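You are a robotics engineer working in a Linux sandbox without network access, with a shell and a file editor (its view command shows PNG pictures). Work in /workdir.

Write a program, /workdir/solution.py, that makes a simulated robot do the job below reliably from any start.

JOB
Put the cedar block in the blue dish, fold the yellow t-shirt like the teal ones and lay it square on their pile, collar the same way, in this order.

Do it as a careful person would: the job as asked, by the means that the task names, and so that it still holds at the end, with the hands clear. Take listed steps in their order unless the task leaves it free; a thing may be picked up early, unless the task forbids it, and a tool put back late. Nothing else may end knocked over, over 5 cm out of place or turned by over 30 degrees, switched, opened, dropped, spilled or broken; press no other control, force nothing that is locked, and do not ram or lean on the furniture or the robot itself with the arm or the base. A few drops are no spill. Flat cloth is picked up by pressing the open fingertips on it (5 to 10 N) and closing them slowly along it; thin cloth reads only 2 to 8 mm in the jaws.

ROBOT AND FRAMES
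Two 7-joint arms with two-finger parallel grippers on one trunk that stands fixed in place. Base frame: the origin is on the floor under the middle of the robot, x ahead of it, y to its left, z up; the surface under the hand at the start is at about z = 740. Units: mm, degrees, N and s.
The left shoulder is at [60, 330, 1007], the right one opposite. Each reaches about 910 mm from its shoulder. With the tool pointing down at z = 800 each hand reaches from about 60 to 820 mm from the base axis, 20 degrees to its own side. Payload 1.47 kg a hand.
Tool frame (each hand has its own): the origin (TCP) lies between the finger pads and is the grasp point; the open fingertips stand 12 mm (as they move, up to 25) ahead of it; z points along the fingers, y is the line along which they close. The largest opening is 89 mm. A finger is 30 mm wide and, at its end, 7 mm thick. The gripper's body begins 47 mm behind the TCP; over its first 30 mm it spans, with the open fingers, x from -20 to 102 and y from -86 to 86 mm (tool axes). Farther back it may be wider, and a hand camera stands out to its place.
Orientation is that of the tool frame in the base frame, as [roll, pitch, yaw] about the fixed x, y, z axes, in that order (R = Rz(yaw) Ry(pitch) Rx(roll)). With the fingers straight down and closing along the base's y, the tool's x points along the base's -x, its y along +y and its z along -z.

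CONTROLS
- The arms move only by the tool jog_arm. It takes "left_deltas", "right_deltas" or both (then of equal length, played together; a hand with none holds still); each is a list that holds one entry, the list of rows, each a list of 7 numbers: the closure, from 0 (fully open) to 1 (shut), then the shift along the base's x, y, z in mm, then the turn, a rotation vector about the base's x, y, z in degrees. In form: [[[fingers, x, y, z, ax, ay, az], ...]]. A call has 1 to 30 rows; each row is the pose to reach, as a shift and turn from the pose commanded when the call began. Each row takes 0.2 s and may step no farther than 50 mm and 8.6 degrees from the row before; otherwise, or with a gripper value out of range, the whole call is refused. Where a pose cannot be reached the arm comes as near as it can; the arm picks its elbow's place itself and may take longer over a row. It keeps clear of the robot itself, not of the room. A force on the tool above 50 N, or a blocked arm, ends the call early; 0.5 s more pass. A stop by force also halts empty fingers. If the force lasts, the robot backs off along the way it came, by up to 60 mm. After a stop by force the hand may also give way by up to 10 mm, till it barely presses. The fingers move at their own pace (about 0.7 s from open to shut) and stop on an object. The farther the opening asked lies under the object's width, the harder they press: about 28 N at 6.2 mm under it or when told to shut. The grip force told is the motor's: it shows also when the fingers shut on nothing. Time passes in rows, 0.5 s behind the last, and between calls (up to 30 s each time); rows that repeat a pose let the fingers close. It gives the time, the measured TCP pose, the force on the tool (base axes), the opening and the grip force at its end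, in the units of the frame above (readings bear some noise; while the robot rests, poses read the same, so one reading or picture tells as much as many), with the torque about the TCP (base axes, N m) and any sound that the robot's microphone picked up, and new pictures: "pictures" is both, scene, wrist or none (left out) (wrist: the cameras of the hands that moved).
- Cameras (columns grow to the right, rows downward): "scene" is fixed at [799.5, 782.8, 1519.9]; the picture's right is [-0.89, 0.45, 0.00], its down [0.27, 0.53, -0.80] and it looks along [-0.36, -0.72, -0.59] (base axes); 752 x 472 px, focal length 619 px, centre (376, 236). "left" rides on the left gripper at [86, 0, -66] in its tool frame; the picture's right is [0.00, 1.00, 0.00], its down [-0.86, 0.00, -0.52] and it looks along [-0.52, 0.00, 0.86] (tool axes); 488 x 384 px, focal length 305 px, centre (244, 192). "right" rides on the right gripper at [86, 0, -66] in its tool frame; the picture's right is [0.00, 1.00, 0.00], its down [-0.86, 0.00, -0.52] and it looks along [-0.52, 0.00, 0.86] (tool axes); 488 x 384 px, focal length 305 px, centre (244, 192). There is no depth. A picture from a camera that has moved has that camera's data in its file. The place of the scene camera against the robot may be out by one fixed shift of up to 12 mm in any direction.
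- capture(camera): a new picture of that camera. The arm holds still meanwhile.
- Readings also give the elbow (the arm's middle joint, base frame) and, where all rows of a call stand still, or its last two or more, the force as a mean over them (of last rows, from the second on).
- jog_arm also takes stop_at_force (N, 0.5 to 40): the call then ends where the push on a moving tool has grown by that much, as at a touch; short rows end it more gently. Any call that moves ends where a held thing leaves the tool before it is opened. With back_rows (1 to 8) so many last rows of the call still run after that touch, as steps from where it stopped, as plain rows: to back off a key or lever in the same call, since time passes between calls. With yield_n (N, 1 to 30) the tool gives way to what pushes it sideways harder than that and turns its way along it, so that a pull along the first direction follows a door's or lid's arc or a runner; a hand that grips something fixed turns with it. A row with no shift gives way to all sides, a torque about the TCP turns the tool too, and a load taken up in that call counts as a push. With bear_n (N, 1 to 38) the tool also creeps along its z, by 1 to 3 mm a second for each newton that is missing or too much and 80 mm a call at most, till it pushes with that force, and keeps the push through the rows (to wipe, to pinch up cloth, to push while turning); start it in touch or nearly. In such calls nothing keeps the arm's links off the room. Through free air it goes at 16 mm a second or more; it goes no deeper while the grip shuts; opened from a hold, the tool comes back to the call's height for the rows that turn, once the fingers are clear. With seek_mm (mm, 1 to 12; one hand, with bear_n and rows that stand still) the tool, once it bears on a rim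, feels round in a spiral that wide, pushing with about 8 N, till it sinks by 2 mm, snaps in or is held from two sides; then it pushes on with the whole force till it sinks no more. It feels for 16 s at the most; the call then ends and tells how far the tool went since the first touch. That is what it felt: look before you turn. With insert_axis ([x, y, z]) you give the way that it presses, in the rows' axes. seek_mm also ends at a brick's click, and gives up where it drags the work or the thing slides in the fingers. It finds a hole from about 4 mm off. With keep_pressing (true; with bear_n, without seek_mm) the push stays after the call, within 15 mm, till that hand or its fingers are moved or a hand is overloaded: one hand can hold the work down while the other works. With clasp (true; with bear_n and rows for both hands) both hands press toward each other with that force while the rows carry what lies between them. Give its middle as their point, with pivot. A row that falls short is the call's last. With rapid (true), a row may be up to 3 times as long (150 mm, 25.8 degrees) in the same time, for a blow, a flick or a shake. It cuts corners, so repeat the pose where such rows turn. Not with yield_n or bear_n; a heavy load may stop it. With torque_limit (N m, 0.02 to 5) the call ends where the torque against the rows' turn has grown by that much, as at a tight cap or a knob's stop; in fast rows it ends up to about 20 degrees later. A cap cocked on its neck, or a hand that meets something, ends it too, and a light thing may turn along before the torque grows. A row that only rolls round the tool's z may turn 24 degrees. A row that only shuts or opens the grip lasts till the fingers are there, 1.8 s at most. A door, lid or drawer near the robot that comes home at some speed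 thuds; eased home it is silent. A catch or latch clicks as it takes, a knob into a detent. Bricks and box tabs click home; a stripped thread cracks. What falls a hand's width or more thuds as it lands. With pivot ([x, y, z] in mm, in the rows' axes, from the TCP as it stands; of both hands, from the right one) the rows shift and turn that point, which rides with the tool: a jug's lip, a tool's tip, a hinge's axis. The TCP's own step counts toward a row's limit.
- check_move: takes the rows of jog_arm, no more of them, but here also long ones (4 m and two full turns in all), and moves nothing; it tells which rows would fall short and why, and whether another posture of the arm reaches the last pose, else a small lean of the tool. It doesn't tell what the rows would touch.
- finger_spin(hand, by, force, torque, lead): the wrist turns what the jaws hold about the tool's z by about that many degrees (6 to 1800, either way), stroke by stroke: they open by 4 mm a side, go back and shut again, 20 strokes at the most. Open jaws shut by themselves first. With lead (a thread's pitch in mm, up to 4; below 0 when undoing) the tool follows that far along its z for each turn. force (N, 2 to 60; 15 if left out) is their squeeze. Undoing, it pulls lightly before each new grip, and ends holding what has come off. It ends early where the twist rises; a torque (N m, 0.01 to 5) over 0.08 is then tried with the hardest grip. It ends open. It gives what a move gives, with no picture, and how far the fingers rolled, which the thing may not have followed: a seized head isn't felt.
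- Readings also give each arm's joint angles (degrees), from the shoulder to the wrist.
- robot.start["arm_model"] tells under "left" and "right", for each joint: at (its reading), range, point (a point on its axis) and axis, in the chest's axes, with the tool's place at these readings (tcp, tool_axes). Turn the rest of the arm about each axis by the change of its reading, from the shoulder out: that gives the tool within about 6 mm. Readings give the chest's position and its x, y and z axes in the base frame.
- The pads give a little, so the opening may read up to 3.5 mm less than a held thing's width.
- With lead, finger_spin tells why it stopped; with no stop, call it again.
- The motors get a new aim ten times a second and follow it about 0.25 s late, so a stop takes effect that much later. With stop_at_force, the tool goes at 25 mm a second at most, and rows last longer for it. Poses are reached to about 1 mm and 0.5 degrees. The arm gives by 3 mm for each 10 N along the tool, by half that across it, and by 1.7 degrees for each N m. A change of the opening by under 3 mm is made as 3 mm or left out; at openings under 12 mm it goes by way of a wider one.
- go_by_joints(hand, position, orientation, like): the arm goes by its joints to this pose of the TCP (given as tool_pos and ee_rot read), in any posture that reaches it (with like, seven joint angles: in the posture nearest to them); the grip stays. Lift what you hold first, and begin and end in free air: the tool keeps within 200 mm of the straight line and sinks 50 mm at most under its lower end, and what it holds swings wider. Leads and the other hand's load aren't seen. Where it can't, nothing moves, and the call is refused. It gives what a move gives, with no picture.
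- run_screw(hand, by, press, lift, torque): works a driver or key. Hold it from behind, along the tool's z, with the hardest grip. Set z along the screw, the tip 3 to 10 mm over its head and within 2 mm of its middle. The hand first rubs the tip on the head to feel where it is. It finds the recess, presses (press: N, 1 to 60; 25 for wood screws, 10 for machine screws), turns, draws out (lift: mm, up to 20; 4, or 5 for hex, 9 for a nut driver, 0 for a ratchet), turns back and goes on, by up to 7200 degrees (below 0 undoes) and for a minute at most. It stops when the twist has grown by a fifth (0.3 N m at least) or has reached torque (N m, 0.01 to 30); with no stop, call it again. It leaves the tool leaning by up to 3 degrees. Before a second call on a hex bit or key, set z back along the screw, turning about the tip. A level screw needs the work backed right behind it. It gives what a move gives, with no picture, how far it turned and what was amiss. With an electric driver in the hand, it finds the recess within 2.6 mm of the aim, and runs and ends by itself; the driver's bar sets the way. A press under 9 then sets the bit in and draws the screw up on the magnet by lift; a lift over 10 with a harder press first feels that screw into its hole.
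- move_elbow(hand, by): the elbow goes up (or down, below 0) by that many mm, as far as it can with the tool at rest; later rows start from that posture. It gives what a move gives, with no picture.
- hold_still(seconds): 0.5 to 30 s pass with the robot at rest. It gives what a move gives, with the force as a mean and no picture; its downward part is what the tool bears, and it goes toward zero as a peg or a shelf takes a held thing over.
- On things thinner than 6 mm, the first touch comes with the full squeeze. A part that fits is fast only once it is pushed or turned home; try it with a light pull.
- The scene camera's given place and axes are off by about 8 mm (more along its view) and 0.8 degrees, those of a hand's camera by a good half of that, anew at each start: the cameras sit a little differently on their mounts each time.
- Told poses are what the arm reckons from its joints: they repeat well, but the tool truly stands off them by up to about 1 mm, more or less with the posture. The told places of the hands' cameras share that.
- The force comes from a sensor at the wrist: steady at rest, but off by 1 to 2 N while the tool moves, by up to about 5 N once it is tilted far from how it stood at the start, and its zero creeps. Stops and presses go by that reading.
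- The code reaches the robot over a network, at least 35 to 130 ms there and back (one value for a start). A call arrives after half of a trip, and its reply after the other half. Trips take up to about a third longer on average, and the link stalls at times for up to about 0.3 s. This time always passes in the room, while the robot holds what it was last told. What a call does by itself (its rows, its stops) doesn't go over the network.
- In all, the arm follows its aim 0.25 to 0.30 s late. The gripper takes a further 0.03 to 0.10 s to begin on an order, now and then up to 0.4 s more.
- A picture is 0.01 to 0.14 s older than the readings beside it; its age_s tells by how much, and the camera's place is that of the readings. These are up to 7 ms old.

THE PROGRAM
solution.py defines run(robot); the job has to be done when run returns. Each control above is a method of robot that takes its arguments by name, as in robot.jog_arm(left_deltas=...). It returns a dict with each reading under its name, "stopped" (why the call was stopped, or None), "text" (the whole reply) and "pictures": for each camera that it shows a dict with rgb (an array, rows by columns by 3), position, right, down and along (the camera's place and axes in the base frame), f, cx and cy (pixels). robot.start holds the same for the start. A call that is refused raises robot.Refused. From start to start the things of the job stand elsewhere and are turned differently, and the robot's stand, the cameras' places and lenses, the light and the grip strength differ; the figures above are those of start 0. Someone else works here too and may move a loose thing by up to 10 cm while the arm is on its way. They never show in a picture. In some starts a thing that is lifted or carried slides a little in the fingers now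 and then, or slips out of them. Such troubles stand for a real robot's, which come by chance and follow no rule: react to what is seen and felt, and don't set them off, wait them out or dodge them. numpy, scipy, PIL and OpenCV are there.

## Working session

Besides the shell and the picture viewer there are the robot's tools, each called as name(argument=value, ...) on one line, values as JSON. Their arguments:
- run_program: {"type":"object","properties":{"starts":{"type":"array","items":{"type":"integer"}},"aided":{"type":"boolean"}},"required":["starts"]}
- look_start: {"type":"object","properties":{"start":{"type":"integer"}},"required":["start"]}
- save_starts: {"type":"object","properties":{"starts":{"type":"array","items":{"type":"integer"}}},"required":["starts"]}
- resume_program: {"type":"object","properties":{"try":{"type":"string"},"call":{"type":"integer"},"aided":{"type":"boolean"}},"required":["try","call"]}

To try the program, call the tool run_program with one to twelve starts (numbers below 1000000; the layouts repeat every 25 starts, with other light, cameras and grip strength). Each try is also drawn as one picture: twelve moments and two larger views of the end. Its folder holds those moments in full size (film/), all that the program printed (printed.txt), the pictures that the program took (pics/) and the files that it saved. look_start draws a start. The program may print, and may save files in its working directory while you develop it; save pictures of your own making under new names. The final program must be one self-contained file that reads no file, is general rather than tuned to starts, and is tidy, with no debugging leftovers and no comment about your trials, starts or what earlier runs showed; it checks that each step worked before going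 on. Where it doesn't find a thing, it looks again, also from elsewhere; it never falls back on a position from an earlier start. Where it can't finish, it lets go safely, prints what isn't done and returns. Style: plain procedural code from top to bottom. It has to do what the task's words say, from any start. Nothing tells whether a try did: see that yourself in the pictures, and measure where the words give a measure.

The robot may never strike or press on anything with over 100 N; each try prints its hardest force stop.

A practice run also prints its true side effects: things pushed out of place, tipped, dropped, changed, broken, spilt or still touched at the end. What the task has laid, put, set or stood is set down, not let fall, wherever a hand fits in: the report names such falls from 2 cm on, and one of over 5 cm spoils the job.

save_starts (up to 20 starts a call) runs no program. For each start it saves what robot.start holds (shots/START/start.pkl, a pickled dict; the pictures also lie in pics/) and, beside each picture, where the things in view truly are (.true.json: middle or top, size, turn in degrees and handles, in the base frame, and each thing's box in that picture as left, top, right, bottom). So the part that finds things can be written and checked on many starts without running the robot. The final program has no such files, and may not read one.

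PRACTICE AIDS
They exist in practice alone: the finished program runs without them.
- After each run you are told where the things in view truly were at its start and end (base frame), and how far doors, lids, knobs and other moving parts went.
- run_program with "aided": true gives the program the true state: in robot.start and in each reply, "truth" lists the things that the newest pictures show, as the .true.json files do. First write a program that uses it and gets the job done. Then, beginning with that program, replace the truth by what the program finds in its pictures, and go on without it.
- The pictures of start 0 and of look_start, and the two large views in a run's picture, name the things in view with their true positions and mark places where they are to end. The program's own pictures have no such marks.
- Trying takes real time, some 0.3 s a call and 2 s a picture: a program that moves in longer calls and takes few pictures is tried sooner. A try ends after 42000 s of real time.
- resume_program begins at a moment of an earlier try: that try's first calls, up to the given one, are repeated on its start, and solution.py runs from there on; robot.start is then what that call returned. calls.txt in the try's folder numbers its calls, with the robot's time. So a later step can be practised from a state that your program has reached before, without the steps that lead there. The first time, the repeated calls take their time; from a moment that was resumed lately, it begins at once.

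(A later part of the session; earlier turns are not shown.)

```bash
cd /workdir; cat dev/lib0.py dev/lib1.py dev/lib2.py dev/e4.py
```

```text
import time, pickle
import numpy as np
import cv2
from scipy.spatial.transform import Rotation as Rot

S = {}
HANDS = ("left", "right")

def note(reply):
    S["last"] = reply
    for h in HANDS:
        if h + "_tool_pos" in reply:
            S[h] = (np.array(reply[h + "_tool_pos"], float), Rot.from_euler("xyz", reply[h + "_ee_rot"], degrees=True))
    return reply

def begin(robot):
    S["robot"] = robot
    note(robot.start)
    S["grip"] = {h: (1.0 if robot.start[h + "_grip_width"] < 15 else 1 - robot.start[h + "_grip_width"] / 89 if robot.start[h + "_grip_width"] < 86 else 0.0) for h in HANDS}
    S["n"] = 0

def down(yaw=0.0, lean=0.0, towards=0.0):
    """fingers down, turned by yaw, then leaning so that they point by lean degrees to the azimuth towards"""
    t = np.radians(towards)
    return Rot.from_rotvec(np.radians(lean) * np.array([np.sin(t), -np.cos(t), 0])) * Rot.from_euler("xyz", [180, 0, 180 + yaw], degrees=True)

def play(paths, pictures="none", **kw):
    """paths: hand -> list of (grip, pos, rot), one per row"""
    n = max(len(p) for p in paths.values())
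    base = {h: S[h] for h in paths}
    for i in range(0, n, 30):
        args = {}
        for h, p in paths.items():
            p = p + [p[-1]] * (n - len(p))
            part = p[i:i + 30]
            args[h + "_deltas"] = [[[float(g), *map(float, q - base[h][0]), *map(float, (r * base[h][1].inv()).as_rotvec(degrees=True))] for g, q, r in part]]
            base[h] = part[-1][1:]
            S["grip"][h] = part[-1][0]
        reply = note(S["robot"].jog_arm(pictures=pictures if i + 30 >= n else "none", **args, **kw))
        if reply["stopped"]:
            print("stopped:", reply["stopped"])
            break
    return reply

def move(left=None, right=None, step=40, turn=8, hold=0, **kw):
    """each: list of waypoints (pos|None, rot|None, grip|None); both hands pass their waypoints together"""
    ways = {h: w for h, w in (("left", left), ("right", right)) if w}
    paths = {h: [] for h in ways}
    now = {h: (S[h][0], S[h][1], S["grip"][h]) for h in ways}
    for k in range(max(len(w) for w in ways.values())):
        goal = {}
        n = 1
        for h, w in ways.items():
            p, r, g = (list(w[k]) + [None, None])[:3] if k < len(w) else (None, None, None)
            goal[h] = (now[h][0] if p is None else np.array(p, float), now[h][1] if r is None else r, now[h][2] if g is None else g)
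            n = max(n, int(np.ceil(np.linalg.norm(goal[h][0] - now[h][0]) / step)), int(np.ceil(np.degrees((goal[h][1] * now[h][1].inv()).magnitude()) / turn)))
        for h in ways:
            rv = (goal[h][1] * now[h][1].inv()).as_rotvec()
            for i in range(1, n + 1):
                t = i / n
                paths[h].append((now[h][2] + t * (goal[h][2] - now[h][2]), now[h][0] + t * (goal[h][0] - now[h][0]), Rot.from_rotvec(t * rv) * now[h][1]))
        now = goal
    for h in ways:
        paths[h] += [paths[h][-1]] * hold
    return play(paths, **kw)

def snap(cam, name=None):
    r = note(S["robot"].capture(camera=cam))
    if name: pickle.dump((r["pictures"][cam], r.get("truth")), open(name + ".pkl", "wb"))
    return r["pictures"][cam]

def thing(name, reply=None):
    for t in (reply or S["last"]).get("truth", []):
        if t["name"] == name and "centre" in t:
            return t

def tell(tag, h="right"):
    r = S["last"]
    print(f"[{tag}] t={r.get('time_s')} real={time.time()-S.setdefault('t0',time.time()):.0f}", h, r.get(h+"_tool_pos"), r.get(h+"_ee_rot"), "F", r.get(h+"_contact_force"), "w", r.get(h+"_grip_width"), "g", r.get(h+"_grasp_force"), "J", r.get(h+"_joint angles"))

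SHOULDER = {"left": np.array([60., 330, 1007]), "right": np.array([60., -330, 1007])}
CAM = np.array([[0, 1, 0], [-0.857, 0, -0.515], [-0.515, 0, 0.857]]).T
LOG = open("log.txt", "w")
def log(*a):
    print(*a, file=LOG, flush=True)
def tell(tag, h="right"):
    r = S["last"]
    log(f"[{tag}] t={r.get('time_s')} real={time.time()-S.setdefault('t0',time.time()):.0f}", h[0], r.get(h+"_tool_pos"), r.get(h+"_ee_rot"), "F", r.get(h+"_contact_force"), "w", r.get(h+"_grip_width"), "J", r.get(h+"_joint angles"), r.get("stopped") or "")
    t = thing("yellow t-shirt")
    if t and r.get("pictures"): log("     own", np.int_(t["own_corners"]).tolist(), "neck", t["neck"], "open", t["lies_open"], "top", t["top_z"], list(r["pictures"]))

def pose(p, yaw=0.0, h="right", lean=None, lim=628):
    """fingers down, camera on the side yaw; leaning outward as far as reach needs"""
    d = np.array(p, float) - SHOULDER[h]
    r, az = np.hypot(d[0], d[1]), np.degrees(np.arctan2(d[1], d[0]))
    if lean is None:
        for lean in range(0, 90):
            a = np.radians(lean)
            if np.hypot(r - 76 * np.cos(a) - 247 * np.sin(a), d[2] - 76 * np.sin(a) + 247 * np.cos(a)) < lim:
                break
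    return down(180 + yaw, lean, az)

def view_pose(cam, target, image_down):
    a = np.array(target, float) - cam; a /= np.linalg.norm(a)
    d = np.array(image_down, float); d -= (d @ a) * a; d /= np.linalg.norm(d)
    R = Rot.from_matrix(np.column_stack([np.cross(d, a), d, a]) @ np.linalg.inv(CAM))
    return np.array(cam, float) - R.apply([86, 0, -66]), R

def joints_to(h, p, R, like):
    return note(S["robot"].go_by_joints(hand=h, position=[float(v) for v in p], orientation=[float(v) for v in R.as_euler("xyz", degrees=True)], like=like))

def tip(width):
    return 25 - 13 * (width / 89) ** 2

def way(pts, yaw, grip=None, h="right"):
    out = []
    last = S[h][0]
    for p in pts:
        p = np.array(p, float)
        n = max(1, int(np.linalg.norm(p - last) / 160))
        for i in range(1, n + 1):
            q = last + (p - last) * i / n
            out.append((q, pose(q, yaw, h), grip))
        last = p
    return out

def pinch(xy, yaw, width=50, z=742, force=7, rows=5):
    g = 1 - width / 89
    p = np.array([*xy, z + tip(width) + 3])
    R = pose(p, yaw)
    move(right=[(p + [0, 0, 130], R, g), (p + [0, 0, 25], R, g), (p, R, g)], step=48); tell("over")
    p, R = S["right"]
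    play({"right": [(g, p, R)] * 2 + [(g + (1 - g) * i / rows, p, R) for i in range(1, rows + 1)] + [(1.0, p, R)]}, bear_n=force, pictures="wrist"); tell("pinched")

def top_look(c, z=1230):
    cam = np.array([min(c[0], 560), c[1], z])
    p, R = view_pose(cam, [c[0], c[1], 740], [-1, 0, 0])
    here = S["right"][0]
    move(right=[(here + [0, 0, 70], None, None), (p, R, 0.0)], step=50, turn=8.5, pictures="both"); tell("top look")

def setup(robot):
    begin(robot)
    p, R = view_pose(np.array([430., 330, 1130]), [600, -380, 980], [0, 0, -1])
    joints_to("left", [400, 480, 1100], down(180), [-15, -30, 0, 110, 0, 80, 0]); tell("l0", "left")
    joints_to("right", [430, -380, 1130], down(180, 20), [-5, -35, 0, 115, 0, 70, 0]); tell("r0")
    joints_to("left", p, R, [20, -40, 0, 120, 0, 60, 0]); tell("l1", "left")

def heap_frame(robot):
    sh = thing("yellow t-shirt", robot.start)
    c = np.array(sh["centre"][:2]); n = np.array(sh["neck"][:2]) - c
    a = np.arctan2(n[1], n[0]) - np.radians(-133.5)
    M = np.array([[np.cos(a), -np.sin(a)], [np.sin(a), np.cos(a)]])
    return c, np.degrees(a), lambda x, y: c + M @ np.array([x - 624, y + 431])

def both_look(tag):
    p, R = S["left"]
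    play({"left": [(0.0, p, R)], "right": [(S["grip"]["right"], *S["right"])]}, pictures="both"); tell(tag)

def which(robot):
    c = thing("yellow t-shirt", robot.start)["centre"]
    L = {0:(624,-431),1:(627,-432),2:(630,-214),3:(700,-471),4:(674,-701),5:(591,-368),6:(688,-166),7:(621,-540),8:(696,-486),9:(635,-459),10:(729,-373),11:(826,-330),12:(565,-755),13:(539,-323),14:(592,-444),15:(628,-376),16:(673,-662),17:(797,-485),18:(633,-347),19:(665,-436),20:(676,-392),21:(770,-311),22:(549,-436),23:(814,-493),24:(678,-480)}
    return min(L, key=lambda k: np.hypot(L[k][0] - c[0], L[k][1] - c[1]))

from scipy import ndimage as ndi
RES = 2.0
GX, GY = np.meshgrid(np.arange(1100, 100, -RES), np.arange(700, -1400, -RES), indexing="ij")
FRONT = {0:360,1:365,2:360,3:310,4:315,5:255,6:320,7:280,8:290,9:370,10:320,11:405,12:255,13:220,14:320,15:375,16:345,17:415,18:255,19:265,20:315,21:405,22:260,23:420,24:325}
PILEY = {0:7,1:9,2:203,3:59,4:-240,5:155,6:209,7:-143,8:-3,9:83,10:83,11:81,12:-327,13:148,14:40,15:30,16:-143,17:-96,18:57,19:34,20:75,21:172,22:22,23:-43,24:58}

def ortho(p, z=743):
    P = np.stack([GX, GY, np.full_like(GX, z)], -1) - p["position"]
    d = np.maximum(P @ p["along"], 1)
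    u = p["cx"] + p["f"] * (P @ p["right"]) / d - .5
    v = p["cy"] + p["f"] * (P @ p["down"]) / d - .5
    H, W = p["rgb"].shape[:2]
    ok = (u > 1) & (u < W - 2) & (v > 1) & (v < H - 2)
    if W == 488:
        ok &= ~((v > 232) & (abs(u - 244) > 96))
    return cv2.remap(p["rgb"], u.astype("f4"), v.astype("f4"), cv2.INTER_LINEAR), ok * (1e3 / d) * np.clip(np.minimum(np.minimum(u, W - u), np.minimum(v, H - v)) / 30, .01, 1)

def mosaic(pics):
    parts = [ortho(p) for p in pics]
    best = np.argmax([w for _, w in parts], 0)
    im = np.choose(best[..., None], [i for i, _ in parts])
    im[np.max([w for _, w in parts], 0) <= 0] = 0
    return im

def yellow(im):
    f = cv2.GaussianBlur(im.astype("f4"), (0, 0), .8) + 1
    R, G, B = f[..., 0], f[..., 1], f[..., 2]
    m = (B < .62 * R) & (B < .68 * G) & (G < .92 * R) & (G > .69 * R) & (R > 25) & (GX > S["front"] - 25) & (GX < S["front"] + 590)
    m = ndi.binary_opening(m, iterations=1)
    lab, n = ndi.label(ndi.binary_closing(m, iterations=3))
    if not n: return m
    return ndi.binary_fill_holes(lab == 1 + np.argmax(np.bincount(lab.ravel())[1:]))

def survey(name, ys, x=None, left=None):
    pics = []
    x = S["front"] + 130 if x is None else x
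    for i, y in enumerate(ys):
        p, R = view_pose(np.array([min(x, 520), y, 1310.]), [S["front"] + 250, y, 740], [-1, 0, 0])
        here = S["right"][0]
        first = [(here + [0, 0, 60], None, None)] if here[2] < 900 else []
        r = move(right=first + [(p, R, 0.0)], left=left if i == 0 else None, step=50, turn=8.5, hold=1, pictures="wrist")
        pics.append(r["pictures"]["right"])
    tell(name)
    im = mosaic(pics); m = yellow(im)
    out = im[:, :, ::-1].copy()
    cv2.imwrite(name + "_raw.png", out)
    cv2.drawContours(out, cv2.findContours(m.astype("u1"), cv2.RETR_EXTERNAL, cv2.CHAIN_APPROX_NONE)[0], -1, (0, 0, 255), 1)
    cv2.imwrite(name + ".png", out)
    return im, m

def wrist_gap(h, p, R):
    z = R.apply([0, 0, 1])
    d = np.array(p) - 247 * z - SHOULDER[h]
    along = d @ z
    return np.hypot(along, np.sqrt(max(d @ d - along ** 2, 0)) - 76)

def grasp_pose(h, p, closing):
    """closing: azimuth of the closing line"""
    d = np.array(p) - SHOULDER[h]
    az = np.degrees(np.arctan2(d[1], d[0]))
    want = (closing - 90 - az + 90) % 180 - 90
    best = None
    for off in np.arange(-90, 91, 5):
        for lean in range(0, 56, 2):
            R = down(180 + az + off, lean, az + off)
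            if wrist_gap(h, p, R) < 632:
                cost = abs((off - want + 90) % 180 - 90) + 1.5 * lean
                if best is None or cost < best[0]: best = (cost, R, az + off, lean)
                break
    log("grasp pose", h, np.round(p), "closing", round(closing), "-> yaw, lean", best and best[2:])
    return best[1:]

def pinch_many(goals, force=6, rows=4, z=742):
    """goals: hand -> (xy, closing azimuth, width)"""
    ways, yaws = {}, {}
    for h, (xy, closing, width) in goals.items():
        g = 1 - width / 89
        R, yaws[h], lean = grasp_pose(h, [*xy, 765], closing)
        a = np.radians(lean)
        tool_z = R.apply([0, 0, 1])
        p = np.array([*xy, z + 3 + 14 * np.sin(a)]) - tip(width) * tool_z
        ways[h] = [(p - 110 * tool_z, R, g), (p + [0, 0, 20], R, g), (p, R, g)]
    move(**ways, step=48)
    for h in goals:
        tell("over", h)
    for h in goals:
        g = S["grip"][h]; p, R = S[h]
        play({h: [(g, p, R)] + [(g + (1 - g) * i / rows, p, R) for i in range(1, rows + 1)] + [(1.0, p, R)]}, bear_n=force); tell("pinched", h)
    return yaws

def far_tip(m, origin, inset=20):
    P = np.column_stack([GX[m], GY[m]])
    t = P[np.argmax(np.linalg.norm(P - origin, axis=1))]
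    c = P[np.linalg.norm(P - t, axis=1) < 60].mean(0)
    u = (t - c) / np.linalg.norm(t - c)
    return t - inset * u, np.degrees(np.arctan2(u[1], u[0]))

def lowest(h="right"):
    p = snap("left")
    f = cv2.GaussianBlur(p["rgb"].astype("f4"), (0, 0), .8) + 1
    R, G, B = f[..., 0], f[..., 1], f[..., 2]
    m = ndi.binary_opening((B < .62 * R) & (B < .68 * G) & (G < .92 * R) & (G > .69 * R) & (R > 22))
    lab, n = ndi.label(m)
    v, u = np.nonzero(lab == 1 + np.argmax(np.bincount(lab.ravel())[1:]))
    d = p["along"] + np.outer((u - p["cx"]) / p["f"], p["right"]) + np.outer((v - p["cy"]) / p["f"], p["down"])
    n = S[h][0][:2] - p["position"][:2]
    t = (n @ n) / (d[:, :2] @ n)
    return (p["position"][2] + t * d[:, 2]).min()

def lay_out(yaw, a, b, top):
    a, b = np.array(a, float), np.array(b, float)
    u = (b - a) / np.linalg.norm(b - a); D = np.linalg.norm(b - a)
    p = S["right"][0]
    move(right=way([p + [0, 0, 100], [*a, top]], yaw), step=50, turn=8.5, hold=1)
    L = np.clip(S["right"][0][2] - lowest(), 200, 620); tell("hang"); log("length", L)
    z0 = 740 + L
    run = min(D, L + 120)
    s = b - u * run
    az = np.degrees(np.arctan2(-u[1], -u[0]))
    pts = [[*(s - u * min(30, D - run)), z0 + 15], [*(s + u * 70), z0 - 45], [*(b - u * 40), 800], [*b, 772]]
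    move(right=way(pts, az) + [(None, None, .45), (None, None, .45)], step=48, turn=8.5); tell("laid")
def run(robot):
    k = which(robot); F = S["front"] = FRONT[k]; py = PILEY[k]
    setup(robot)
    c, a, H = heap_frame(robot)
    R, yaw, lean = grasp_pose("right", [*c, 800], a + 90)
    p = np.array([*c, {2: 810, 6: 825, 13: 795, 5: 810, 10: 825, 20: 795}[k]])
    move(right=[(p + [0, 0, 110], R), (p, R), (None, None, 1.0), (None, None, 1.0), (None, None, 1.0), (None, None, 1.0)], step=50); tell("grabbed")
    near = np.array([F + 70, py - 230]); far = np.array([min(F + 430, 760), py - 600])
    mid = near + (far - near) * .8
    lay_out(yaw, mid, near, 1170)
    im, m = survey("s1", [py - 300, py - 500])
    t, az = far_tip(m, near); log("tip", t, az)
    yaw = pinch_many({"right": (t, az + 90, 50)})["right"]
    lay_out(yaw, far, near, 1370)
    im, m = survey("s2", [py - 300, py - 500])
    t, az = far_tip(m, near); log("tip", t, az)
    t2, az2 = far_tip(m, far); log("tip", t2, az2)
    own = np.array(thing("yellow t-shirt")["own_corners"])[:, :2]
    move(right=[([450, -560, 1000], down(180))])
    joints_to("left", [400, py + 50, 1000], down(180 - 40), [30, -10, 0, 110, 0, 60, 0]); tell("l2", "left")
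    yaws = pinch_many({"left": (t2, az2 + 90, 50), "right": (t, az + 90, 50)})
    yc = py - 370
    x0 = min(F + 430, 720)
    def two(x, z, s, g=None):
        pl, pr = np.array([x, yc + s / 2, z]), np.array([x, yc - s / 2, z])
        return [(pl, pose(pl, -20, "left"), g)], [(pr, pose(pr, 0, "right"), g)]
    def go(*stops, **kw):
        L, R = [], []
        for st in stops:
            l, r = two(*st); L += l; R += r
        return move(left=L, right=R, **kw)
    go((F + 200, 950, 440), (F + 250, 1180, 470), step=50, pictures="both"); tell("up"); tell("up", "left")
    for s in (510, 540, 560, 580, 600):
        r = go((F + 250, 1180, s), hold=1, pictures="scene"); tell("stretch"); tell("stretch", "left")
        if abs(r["right_contact_force"][1] - r["left_contact_force"][1]) > 4: break
    go((x0 + 20, 1150, s), (x0 - 60, 1080, s), (F + 130, 810, s), (F + 90, 772, s), step=48, pictures="scene"); tell("laid")
    move(left=[(None, None, .45)] * 2, right=[(None, None, .45)] * 2)
    lp = S["left"][0]
    survey("s3", [yc - 130, yc + 130], left=[(lp + [0, 0, 60],), ([380, py + 200, 1000], down(180 - 20))])
```

```bash
cd /workdir; cat tmp/crops.py tmp/mm.py; ls runs/007_start13 runs/007_start13/*/ | head -80; cat runs/007_start13/calls.txt; cat runs/007_start13/log.txt | cut -c1-260
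```

```text
import sys, cv2, numpy as np, glob, os
out, cols, sc = sys.argv[1], int(sys.argv[2]), float(sys.argv[3])
ims=[]
for f in sys.argv[4:]:
    im=cv2.imread(f)
    if im is None: ims.append(np.zeros((int(340*sc),int(420*sc),3),'u1')); continue
    g=im.astype(float)+1; m=(g[...,0]<.6*g[...,2])&(g[...,1]>.7*g[...,2])&(g[...,1]<.9*g[...,2])&(g[...,2]>50)
    v,u=np.nonzero(m); cu,cv_=int((np.percentile(u,2)+np.percentile(u,98))/2),int((np.percentile(v,2)+np.percentile(v,98))/2)
    im=cv2.copyMakeBorder(im,170,170,210,210,0)[cv_:cv_+340,cu:cu+420]
    im=cv2.resize(im,None,fx=sc,fy=sc,interpolation=cv2.INTER_CUBIC)
    cv2.putText(im,'/'.join(f.split('/')[-2:])[:-4],(4,14),0,.45,(0,255,255),1); ims.append(im)
while len(ims)%cols: ims.append(ims[0]*0)
cv2.imwrite(out,np.vstack([np.hstack(ims[i:i+cols]) for i in range(0,len(ims),cols)]))
import sys, cv2, numpy as np
out, cols, sc = sys.argv[1], int(sys.argv[2]), float(sys.argv[3])
ims=[]
for f in sys.argv[4:]:
    im=cv2.imread(f); im=cv2.resize(im,None,fx=sc,fy=sc,interpolation=cv2.INTER_CUBIC if sc>1 else cv2.INTER_AREA)
    cv2.putText(im,'/'.join(f.split('/')[-3::2])[:-4],(4,14),0,.45,(0,255,255),1); ims.append(im)
h=max(i.shape[0] for i in ims); w=max(i.shape[1] for i in ims)
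ims=[cv2.copyMakeBorder(i,0,h-i.shape[0],0,w-i.shape[1],0) for i in ims]
while len(ims)%cols: ims.append(ims[0]*0)
cv2.imwrite(out,np.vstack([np.hstack(ims[i:i+cols]) for i in range(0,len(ims),cols)]))
runs/007_start13:
calls.txt
film
film.png
log.txt
pics
printed.txt
s1.png
s1_raw.png
s2.png
s2_raw.png
s3.png
s3_raw.png
solution.py

runs/007_start13/film/:
00_0s.png
01_7s.png
02_23s.png
03_31s.png
04_38s.png
05_44s.png
06_57s.png
07_63s.png
08_66s.png
09_67s.png
10_77s.png
11_80s.png

runs/007_start13/pics/:
000_left.json
000_left.png
000_right.json
000_right.png
000_scene.json
000_scene.png
008_left.json
008_left.png
011_right.json
011_right.png
012_right.json
012_right.png
018_left.json
018_left.png
021_right.json
021_right.png
022_right.json
022_right.png
031_left.json
031_left.png
031_right.json
031_right.png
031_scene.json
031_scene.png
032_scene.json
032_scene.png
033_scene.json
033_scene.png
035_left.json
035_left.png
035_right.json
035_right.png
037_right.json
037_right.png
1 3.4 s go_by_joints
2 6.6 s go_by_joints
3 9.7 s go_by_joints
4 14.9 s jog_arm
5 17.4 s jog_arm
6 17.5 s capture
7 23.0 s jog_arm
8 25.8 s jog_arm
9 27.4 s jog_arm
10 30.5 s jog_arm
11 33.7 s jog_arm
12 37.7 s jog_arm
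13 37.7 s capture
14 43.5 s jog_arm
15 46.3 s jog_arm
16 48.1 s jog_arm
17 50.6 s jog_arm
18 53.8 s go_by_joints
19 56.7 s jog_arm
20 59.5 s jog_arm
21 62.9 s jog_arm
22 65.7 s jog_arm
23 66.7 s jog_arm
24 70.9 s jog_arm
25 73.9 s jog_arm
26 76.7 s jog_arm
27 79.5 s jog_arm
[l0] t=3.4 real=-0 l [399.8, 479.7, 1099.7] [179.9, -0.2, 0.2] F [0.0, 0.0, -0.1] w 88.7 J [-10.5, -20.9, -10.7, 115.6, -3.6, 84.9, -19.9] 
[r0] t=6.6 real=8 r [429.9, -380.0, 1129.7] [179.9, -20.0, -0.1] F [0.0, 0.0, -0.2] w 88.7 J [-15.7, -35.7, 4.3, 128.4, 6.8, 67.7, -13.1] 
[l1] t=9.7 real=17 l [451.0, 241.8, 1070.8] [0.3, -70.6, 103.3] F [1.1, -1.2, -0.5] w 88.7 J [71.7, -44.7, -91.7, 144.4, 69.7, 73.4, -139.1] 
grasp pose right [ 539. -323.  800.] closing 108 -> yaw, lean (np.float64(15.83724824434785), 0)
[grabbed] t=14.9 real=227 r [538.9, -322.8, 795.9] [-179.7, -0.2, 16.0] F [0.6, -0.1, 2.6] w 19.9 J [-9.4, 17.4, 10.2, 126.4, -4.5, 36.5, -12.1] 
[hang] t=None real=362 r None None F None w None J None 
     own [[576, -344, 1004], [611, -384, 1078], [495, -398, 1016], [619, -307, 926]] neck [547.0, -440.0, 1012.0] open 0.12 top 1197.0 ['left']
length 235.84976883731542
[laid] t=23.0 real=619 r [291.1, -80.3, 776.3] [-179.3, -0.3, -46.0] F [1.4, -1.8, 9.6] w 46.7 J [13.6, -1.1, 33.9, 156.2, 0.8, 24.1, 92.8] 
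[s1] t=27.4 real=704 r [331.4, -352.8, 1202.8] [180.0, -42.8, -0.3] F [0.3, 0.2, 0.0] w 88.7 J [22.7, -72.0, -10.4, 141.6, -22.2, 68.6, 16.3] 
     own [[414, -122, 742], [313, -147, 767], [315, -117, 741], [489, -210, 751]] neck [340.0, -151.0, 742.0] open 0.25 top 829.0 ['right']
tip [ 472.96812327 -199.85283252] -17.900105734557844
grasp pose right [ 473. -200.  765.] closing 72 -> yaw, lean (np.float64(-17.507721196867543), 0)
[over] t=30.5 real=721 r [473.9, -199.2, 765.5] [-179.9, 0.2, -17.6] F [0.0, -0.3, 0.8] w 50.0 J [26.4, 15.2, -8.5, 136.4, 5.1, 28.7, 31.3] 
[pinched] t=33.7 real=845 r [475.1, -198.2, 766.9] [-179.6, -0.1, -17.4] F [-0.5, 0.7, 6.0] w 3.6 J [26.4, 15.1, -8.4, 136.4, 5.1, 28.5, 31.1] 
[hang] t=None real=972 r None None F None w None J None 
     own [[624, -443, 976], [678, -458, 807], [584, -454, 860], [671, -461, 1369]] neck [667.0, -511.0, 1093.0] open 0.1 top 1376.0 ['left']
length 410.15176048259036
[laid] t=43.5 real=1133 r [290.0, -81.7, 772.1] [179.9, -0.1, -45.6] F [-0.1, 0.7, 2.3] w 49.2 J [39.3, 0.0, 7.9, 155.9, -0.1, 24.2, 92.9] 
[s2] t=48.1 real=1178 r [331.0, -352.3, 1202.4] [-179.8, -42.9, -0.3] F [0.1, -0.1, -0.3] w 88.7 J [43.1, -76.2, -14.3, 140.0, -37.6, 78.0, 30.5] 
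     own [[471, -340, 746], [609, -360, 743], [540, -429, 746], [296, -83, 776]] neck [435.0, -229.0, 781.0] open 0.4 top 789.0 ['right']
tip [ 533.65710887 -414.06151105] -44.180769861643185
tip [263.83924552 -86.43867319] 133.78564142260277
[l2] t=53.8 real=1194 l [400.2, 197.8, 999.8] [-179.8, -0.1, -39.8] F [-0.2, 0.3, 0.2] w 88.7 J [24.5, -21.7, -2.8, 132.9, -1.3, 68.5, -17.4] 
grasp pose left [264. -86. 765.] closing 224 -> yaw, lean (np.float64(-43.91908260064029), 0)
grasp pose right [ 534. -414.  765.] closing 46 -> yaw, lean (np.float64(-45.06368872218417), 0)
[over] t=56.7 real=1218 l [262.8, -87.5, 767.6] [179.7, 0.1, -44.1] F [0.4, 0.2, 2.6] w 50.0 J [43.5, 20.2, 20.0, 129.7, -12.4, 31.9, 28.8] 
[over] t=56.7 real=1218 r [534.2, -413.0, 765.7] [-180.0, 0.0, -45.2] F [-0.1, 0.3, 0.8] w 50.0 J [109.9, -44.2, -117.1, 122.0, -54.6, 49.5, 72.0] 
[pinched] t=59.5 real=1301 l [263.8, -88.4, 769.2] [179.8, -0.3, -44.2] F [0.8, 0.7, 5.9] w 9.1 J [43.5, 20.0, 19.9, 129.7, -12.6, 31.7, 28.8] 
[pinched] t=62.9 real=1450 r [534.9, -413.9, 767.3] [-179.9, -0.3, -45.4] F [-0.3, -0.3, 6.0] w 4.4 J [109.8, -43.9, -117.0, 122.1, -54.7, 49.3, 72.3] 
[up] t=65.7 real=1573 r [469.4, -452.2, 1176.9] [-179.8, 0.5, 0.1] F [1.4, 8.3, -0.2] w 5.1 J [78.9, -31.1, -65.9, 86.5, -29.0, 105.7, 8.0] 
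     own [[539, -44, 850], [472, -357, 836], [495, -457, 1157], [489, 7, 1152]] neck [456.0, -212.0, 1196.0] open 0.14 top 1218.0 ['scene', 'right', 'left']
[up] t=65.7 real=1573 l [467.2, 11.2, 1177.9] [179.3, 0.5, -20.8] F [-1.3, -8.8, -1.2] w 9.7 J [28.3, 14.6, 12.3, 63.6, -2.3, 102.3, 18.9] 
     own [[539, -44, 850], [472, -357, 836], [495, -457, 1157], [489, 7, 1152]] neck [456.0, -212.0, 1196.0] open 0.14 top 1218.0 ['scene', 'right', 'left']
[stretch] t=66.7 real=1619 r [471.1, -471.0, 1180.7] [-179.1, -0.1, 0.3] F [1.6, 18.5, -0.4] w 5.1 J [79.3, -31.4, -68.0, 84.3, -29.3, 106.1, 5.3] 
     own [[505, -49, 854], [463, -363, 849], [496, -474, 1160], [490, 23, 1156]] neck [436.0, -209.0, 1185.0] open 0.15 top 1201.0 ['scene']
[stretch] t=66.7 real=1619 l [467.7, 26.8, 1181.2] [179.5, -0.3, -20.9] F [-1.9, -18.4, -0.3] w 10.1 J [26.9, 11.7, 11.8, 67.1, -2.0, 101.1, 17.2] 
     own [[505, -49, 854], [463, -363, 849], [496, -474, 1160], [490, 23, 1156]] neck [436.0, -209.0, 1185.0] open 0.15 top 1201.0 ['scene']
[laid] t=70.9 real=1786 r [318.2, -477.8, 783.7] [-179.7, -1.6, -0.4] F [15.2, 23.4, 28.8] w 5.5 J [42.2, -48.0, -83.7, 159.1, -67.1, 51.8, 16.5] 
     own [[588, -40, 752], [558, -368, 743], [344, -479, 763], [340, 28, 751]] neck [278.0, -207.0, 772.0] open 0.6 top 786.0 ['scene']
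[s3] t=79.5 real=1905 r [332.7, -93.8, 1203.4] [-180.0, -43.0, 0.1] F [0.4, -0.1, -0.1] w 88.7 J [29.1, -45.2, 19.3, 128.9, -18.0, 64.4, 50.1] 
     own [[578, -37, 751], [560, -369, 743], [315, -494, 758], [361, -31, 749]] neck [202.0, -262.0, 743.0] open 0.68 top 783.0 ['right']
```

View /workdir/start0/pics/000_scene.png

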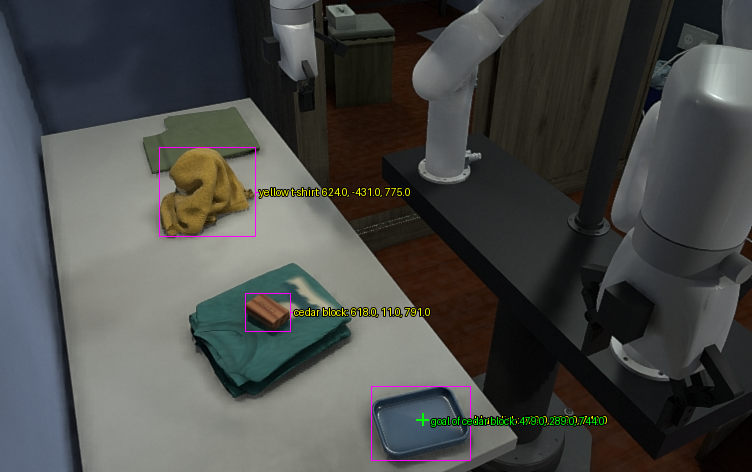

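```bash
cd /workdir; f=""; for s in s1 s2 s3; do for k in 2 6 13 5 10 20; do f="$f runs/007_start$k/${s}_raw.png"; done; done; python3 tmp/crops.py tmp/a.png 6 0.78 $f; cat shots/0/pics/000_scene.true.json 2>/dev/null | head -c 3500; ls shots/0 shots/0/pics
```

```text
{"time_s": 0.0, "things": [{"name": "cedar block", "centre": [618.0, 11.0, 791.0], "size": [70.0, 40.0, 20.0], "yaw": -66.0, "tilt": 0, "foot_top_z": [781.0, 801.0], "box": [245, 293, 290, 331]}, {"name": "blue dish", "top": [479.0, 289.0, 744.0], "size": [82.0, 112.0], "yaw": 80.0}, {"name": "yellow t-shirt", "centre": [624.0, -431.0, 775.0], "corners": [[533.0, -380.0, 746.0], [538.0, -516.0, 747.0], [697.0, -489.0, 750.0], [716.0, -342.0, 744.0]], "top_z": 868.0, "own_corners": [[647.0, -354.0, 742.0], [647.0, -432.0, 741.0], [524.0, -423.0, 741.0], [709.0, -390.0, 743.0]], "lies_open": 0.17, "neck": [551.0, -508.0, 742.0], "box": [159, 147, 255, 236]}, {"name": "blue dish", "centre": [479.0, 289.0, 749.0], "size": [130.0, 100.0, 18.0], "yaw": 170.0, "tilt": 0, "foot_top_z": [740.0, 758.0], "box": [371, 386, 470, 460]}]}shots/0:
pics
start.pkl

shots/0/pics:
000_left.json
000_left.png
000_left.true.json
000_right.json
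000_right.png
000_right.true.json
000_scene.json
000_scene.png
000_scene.true.json
```

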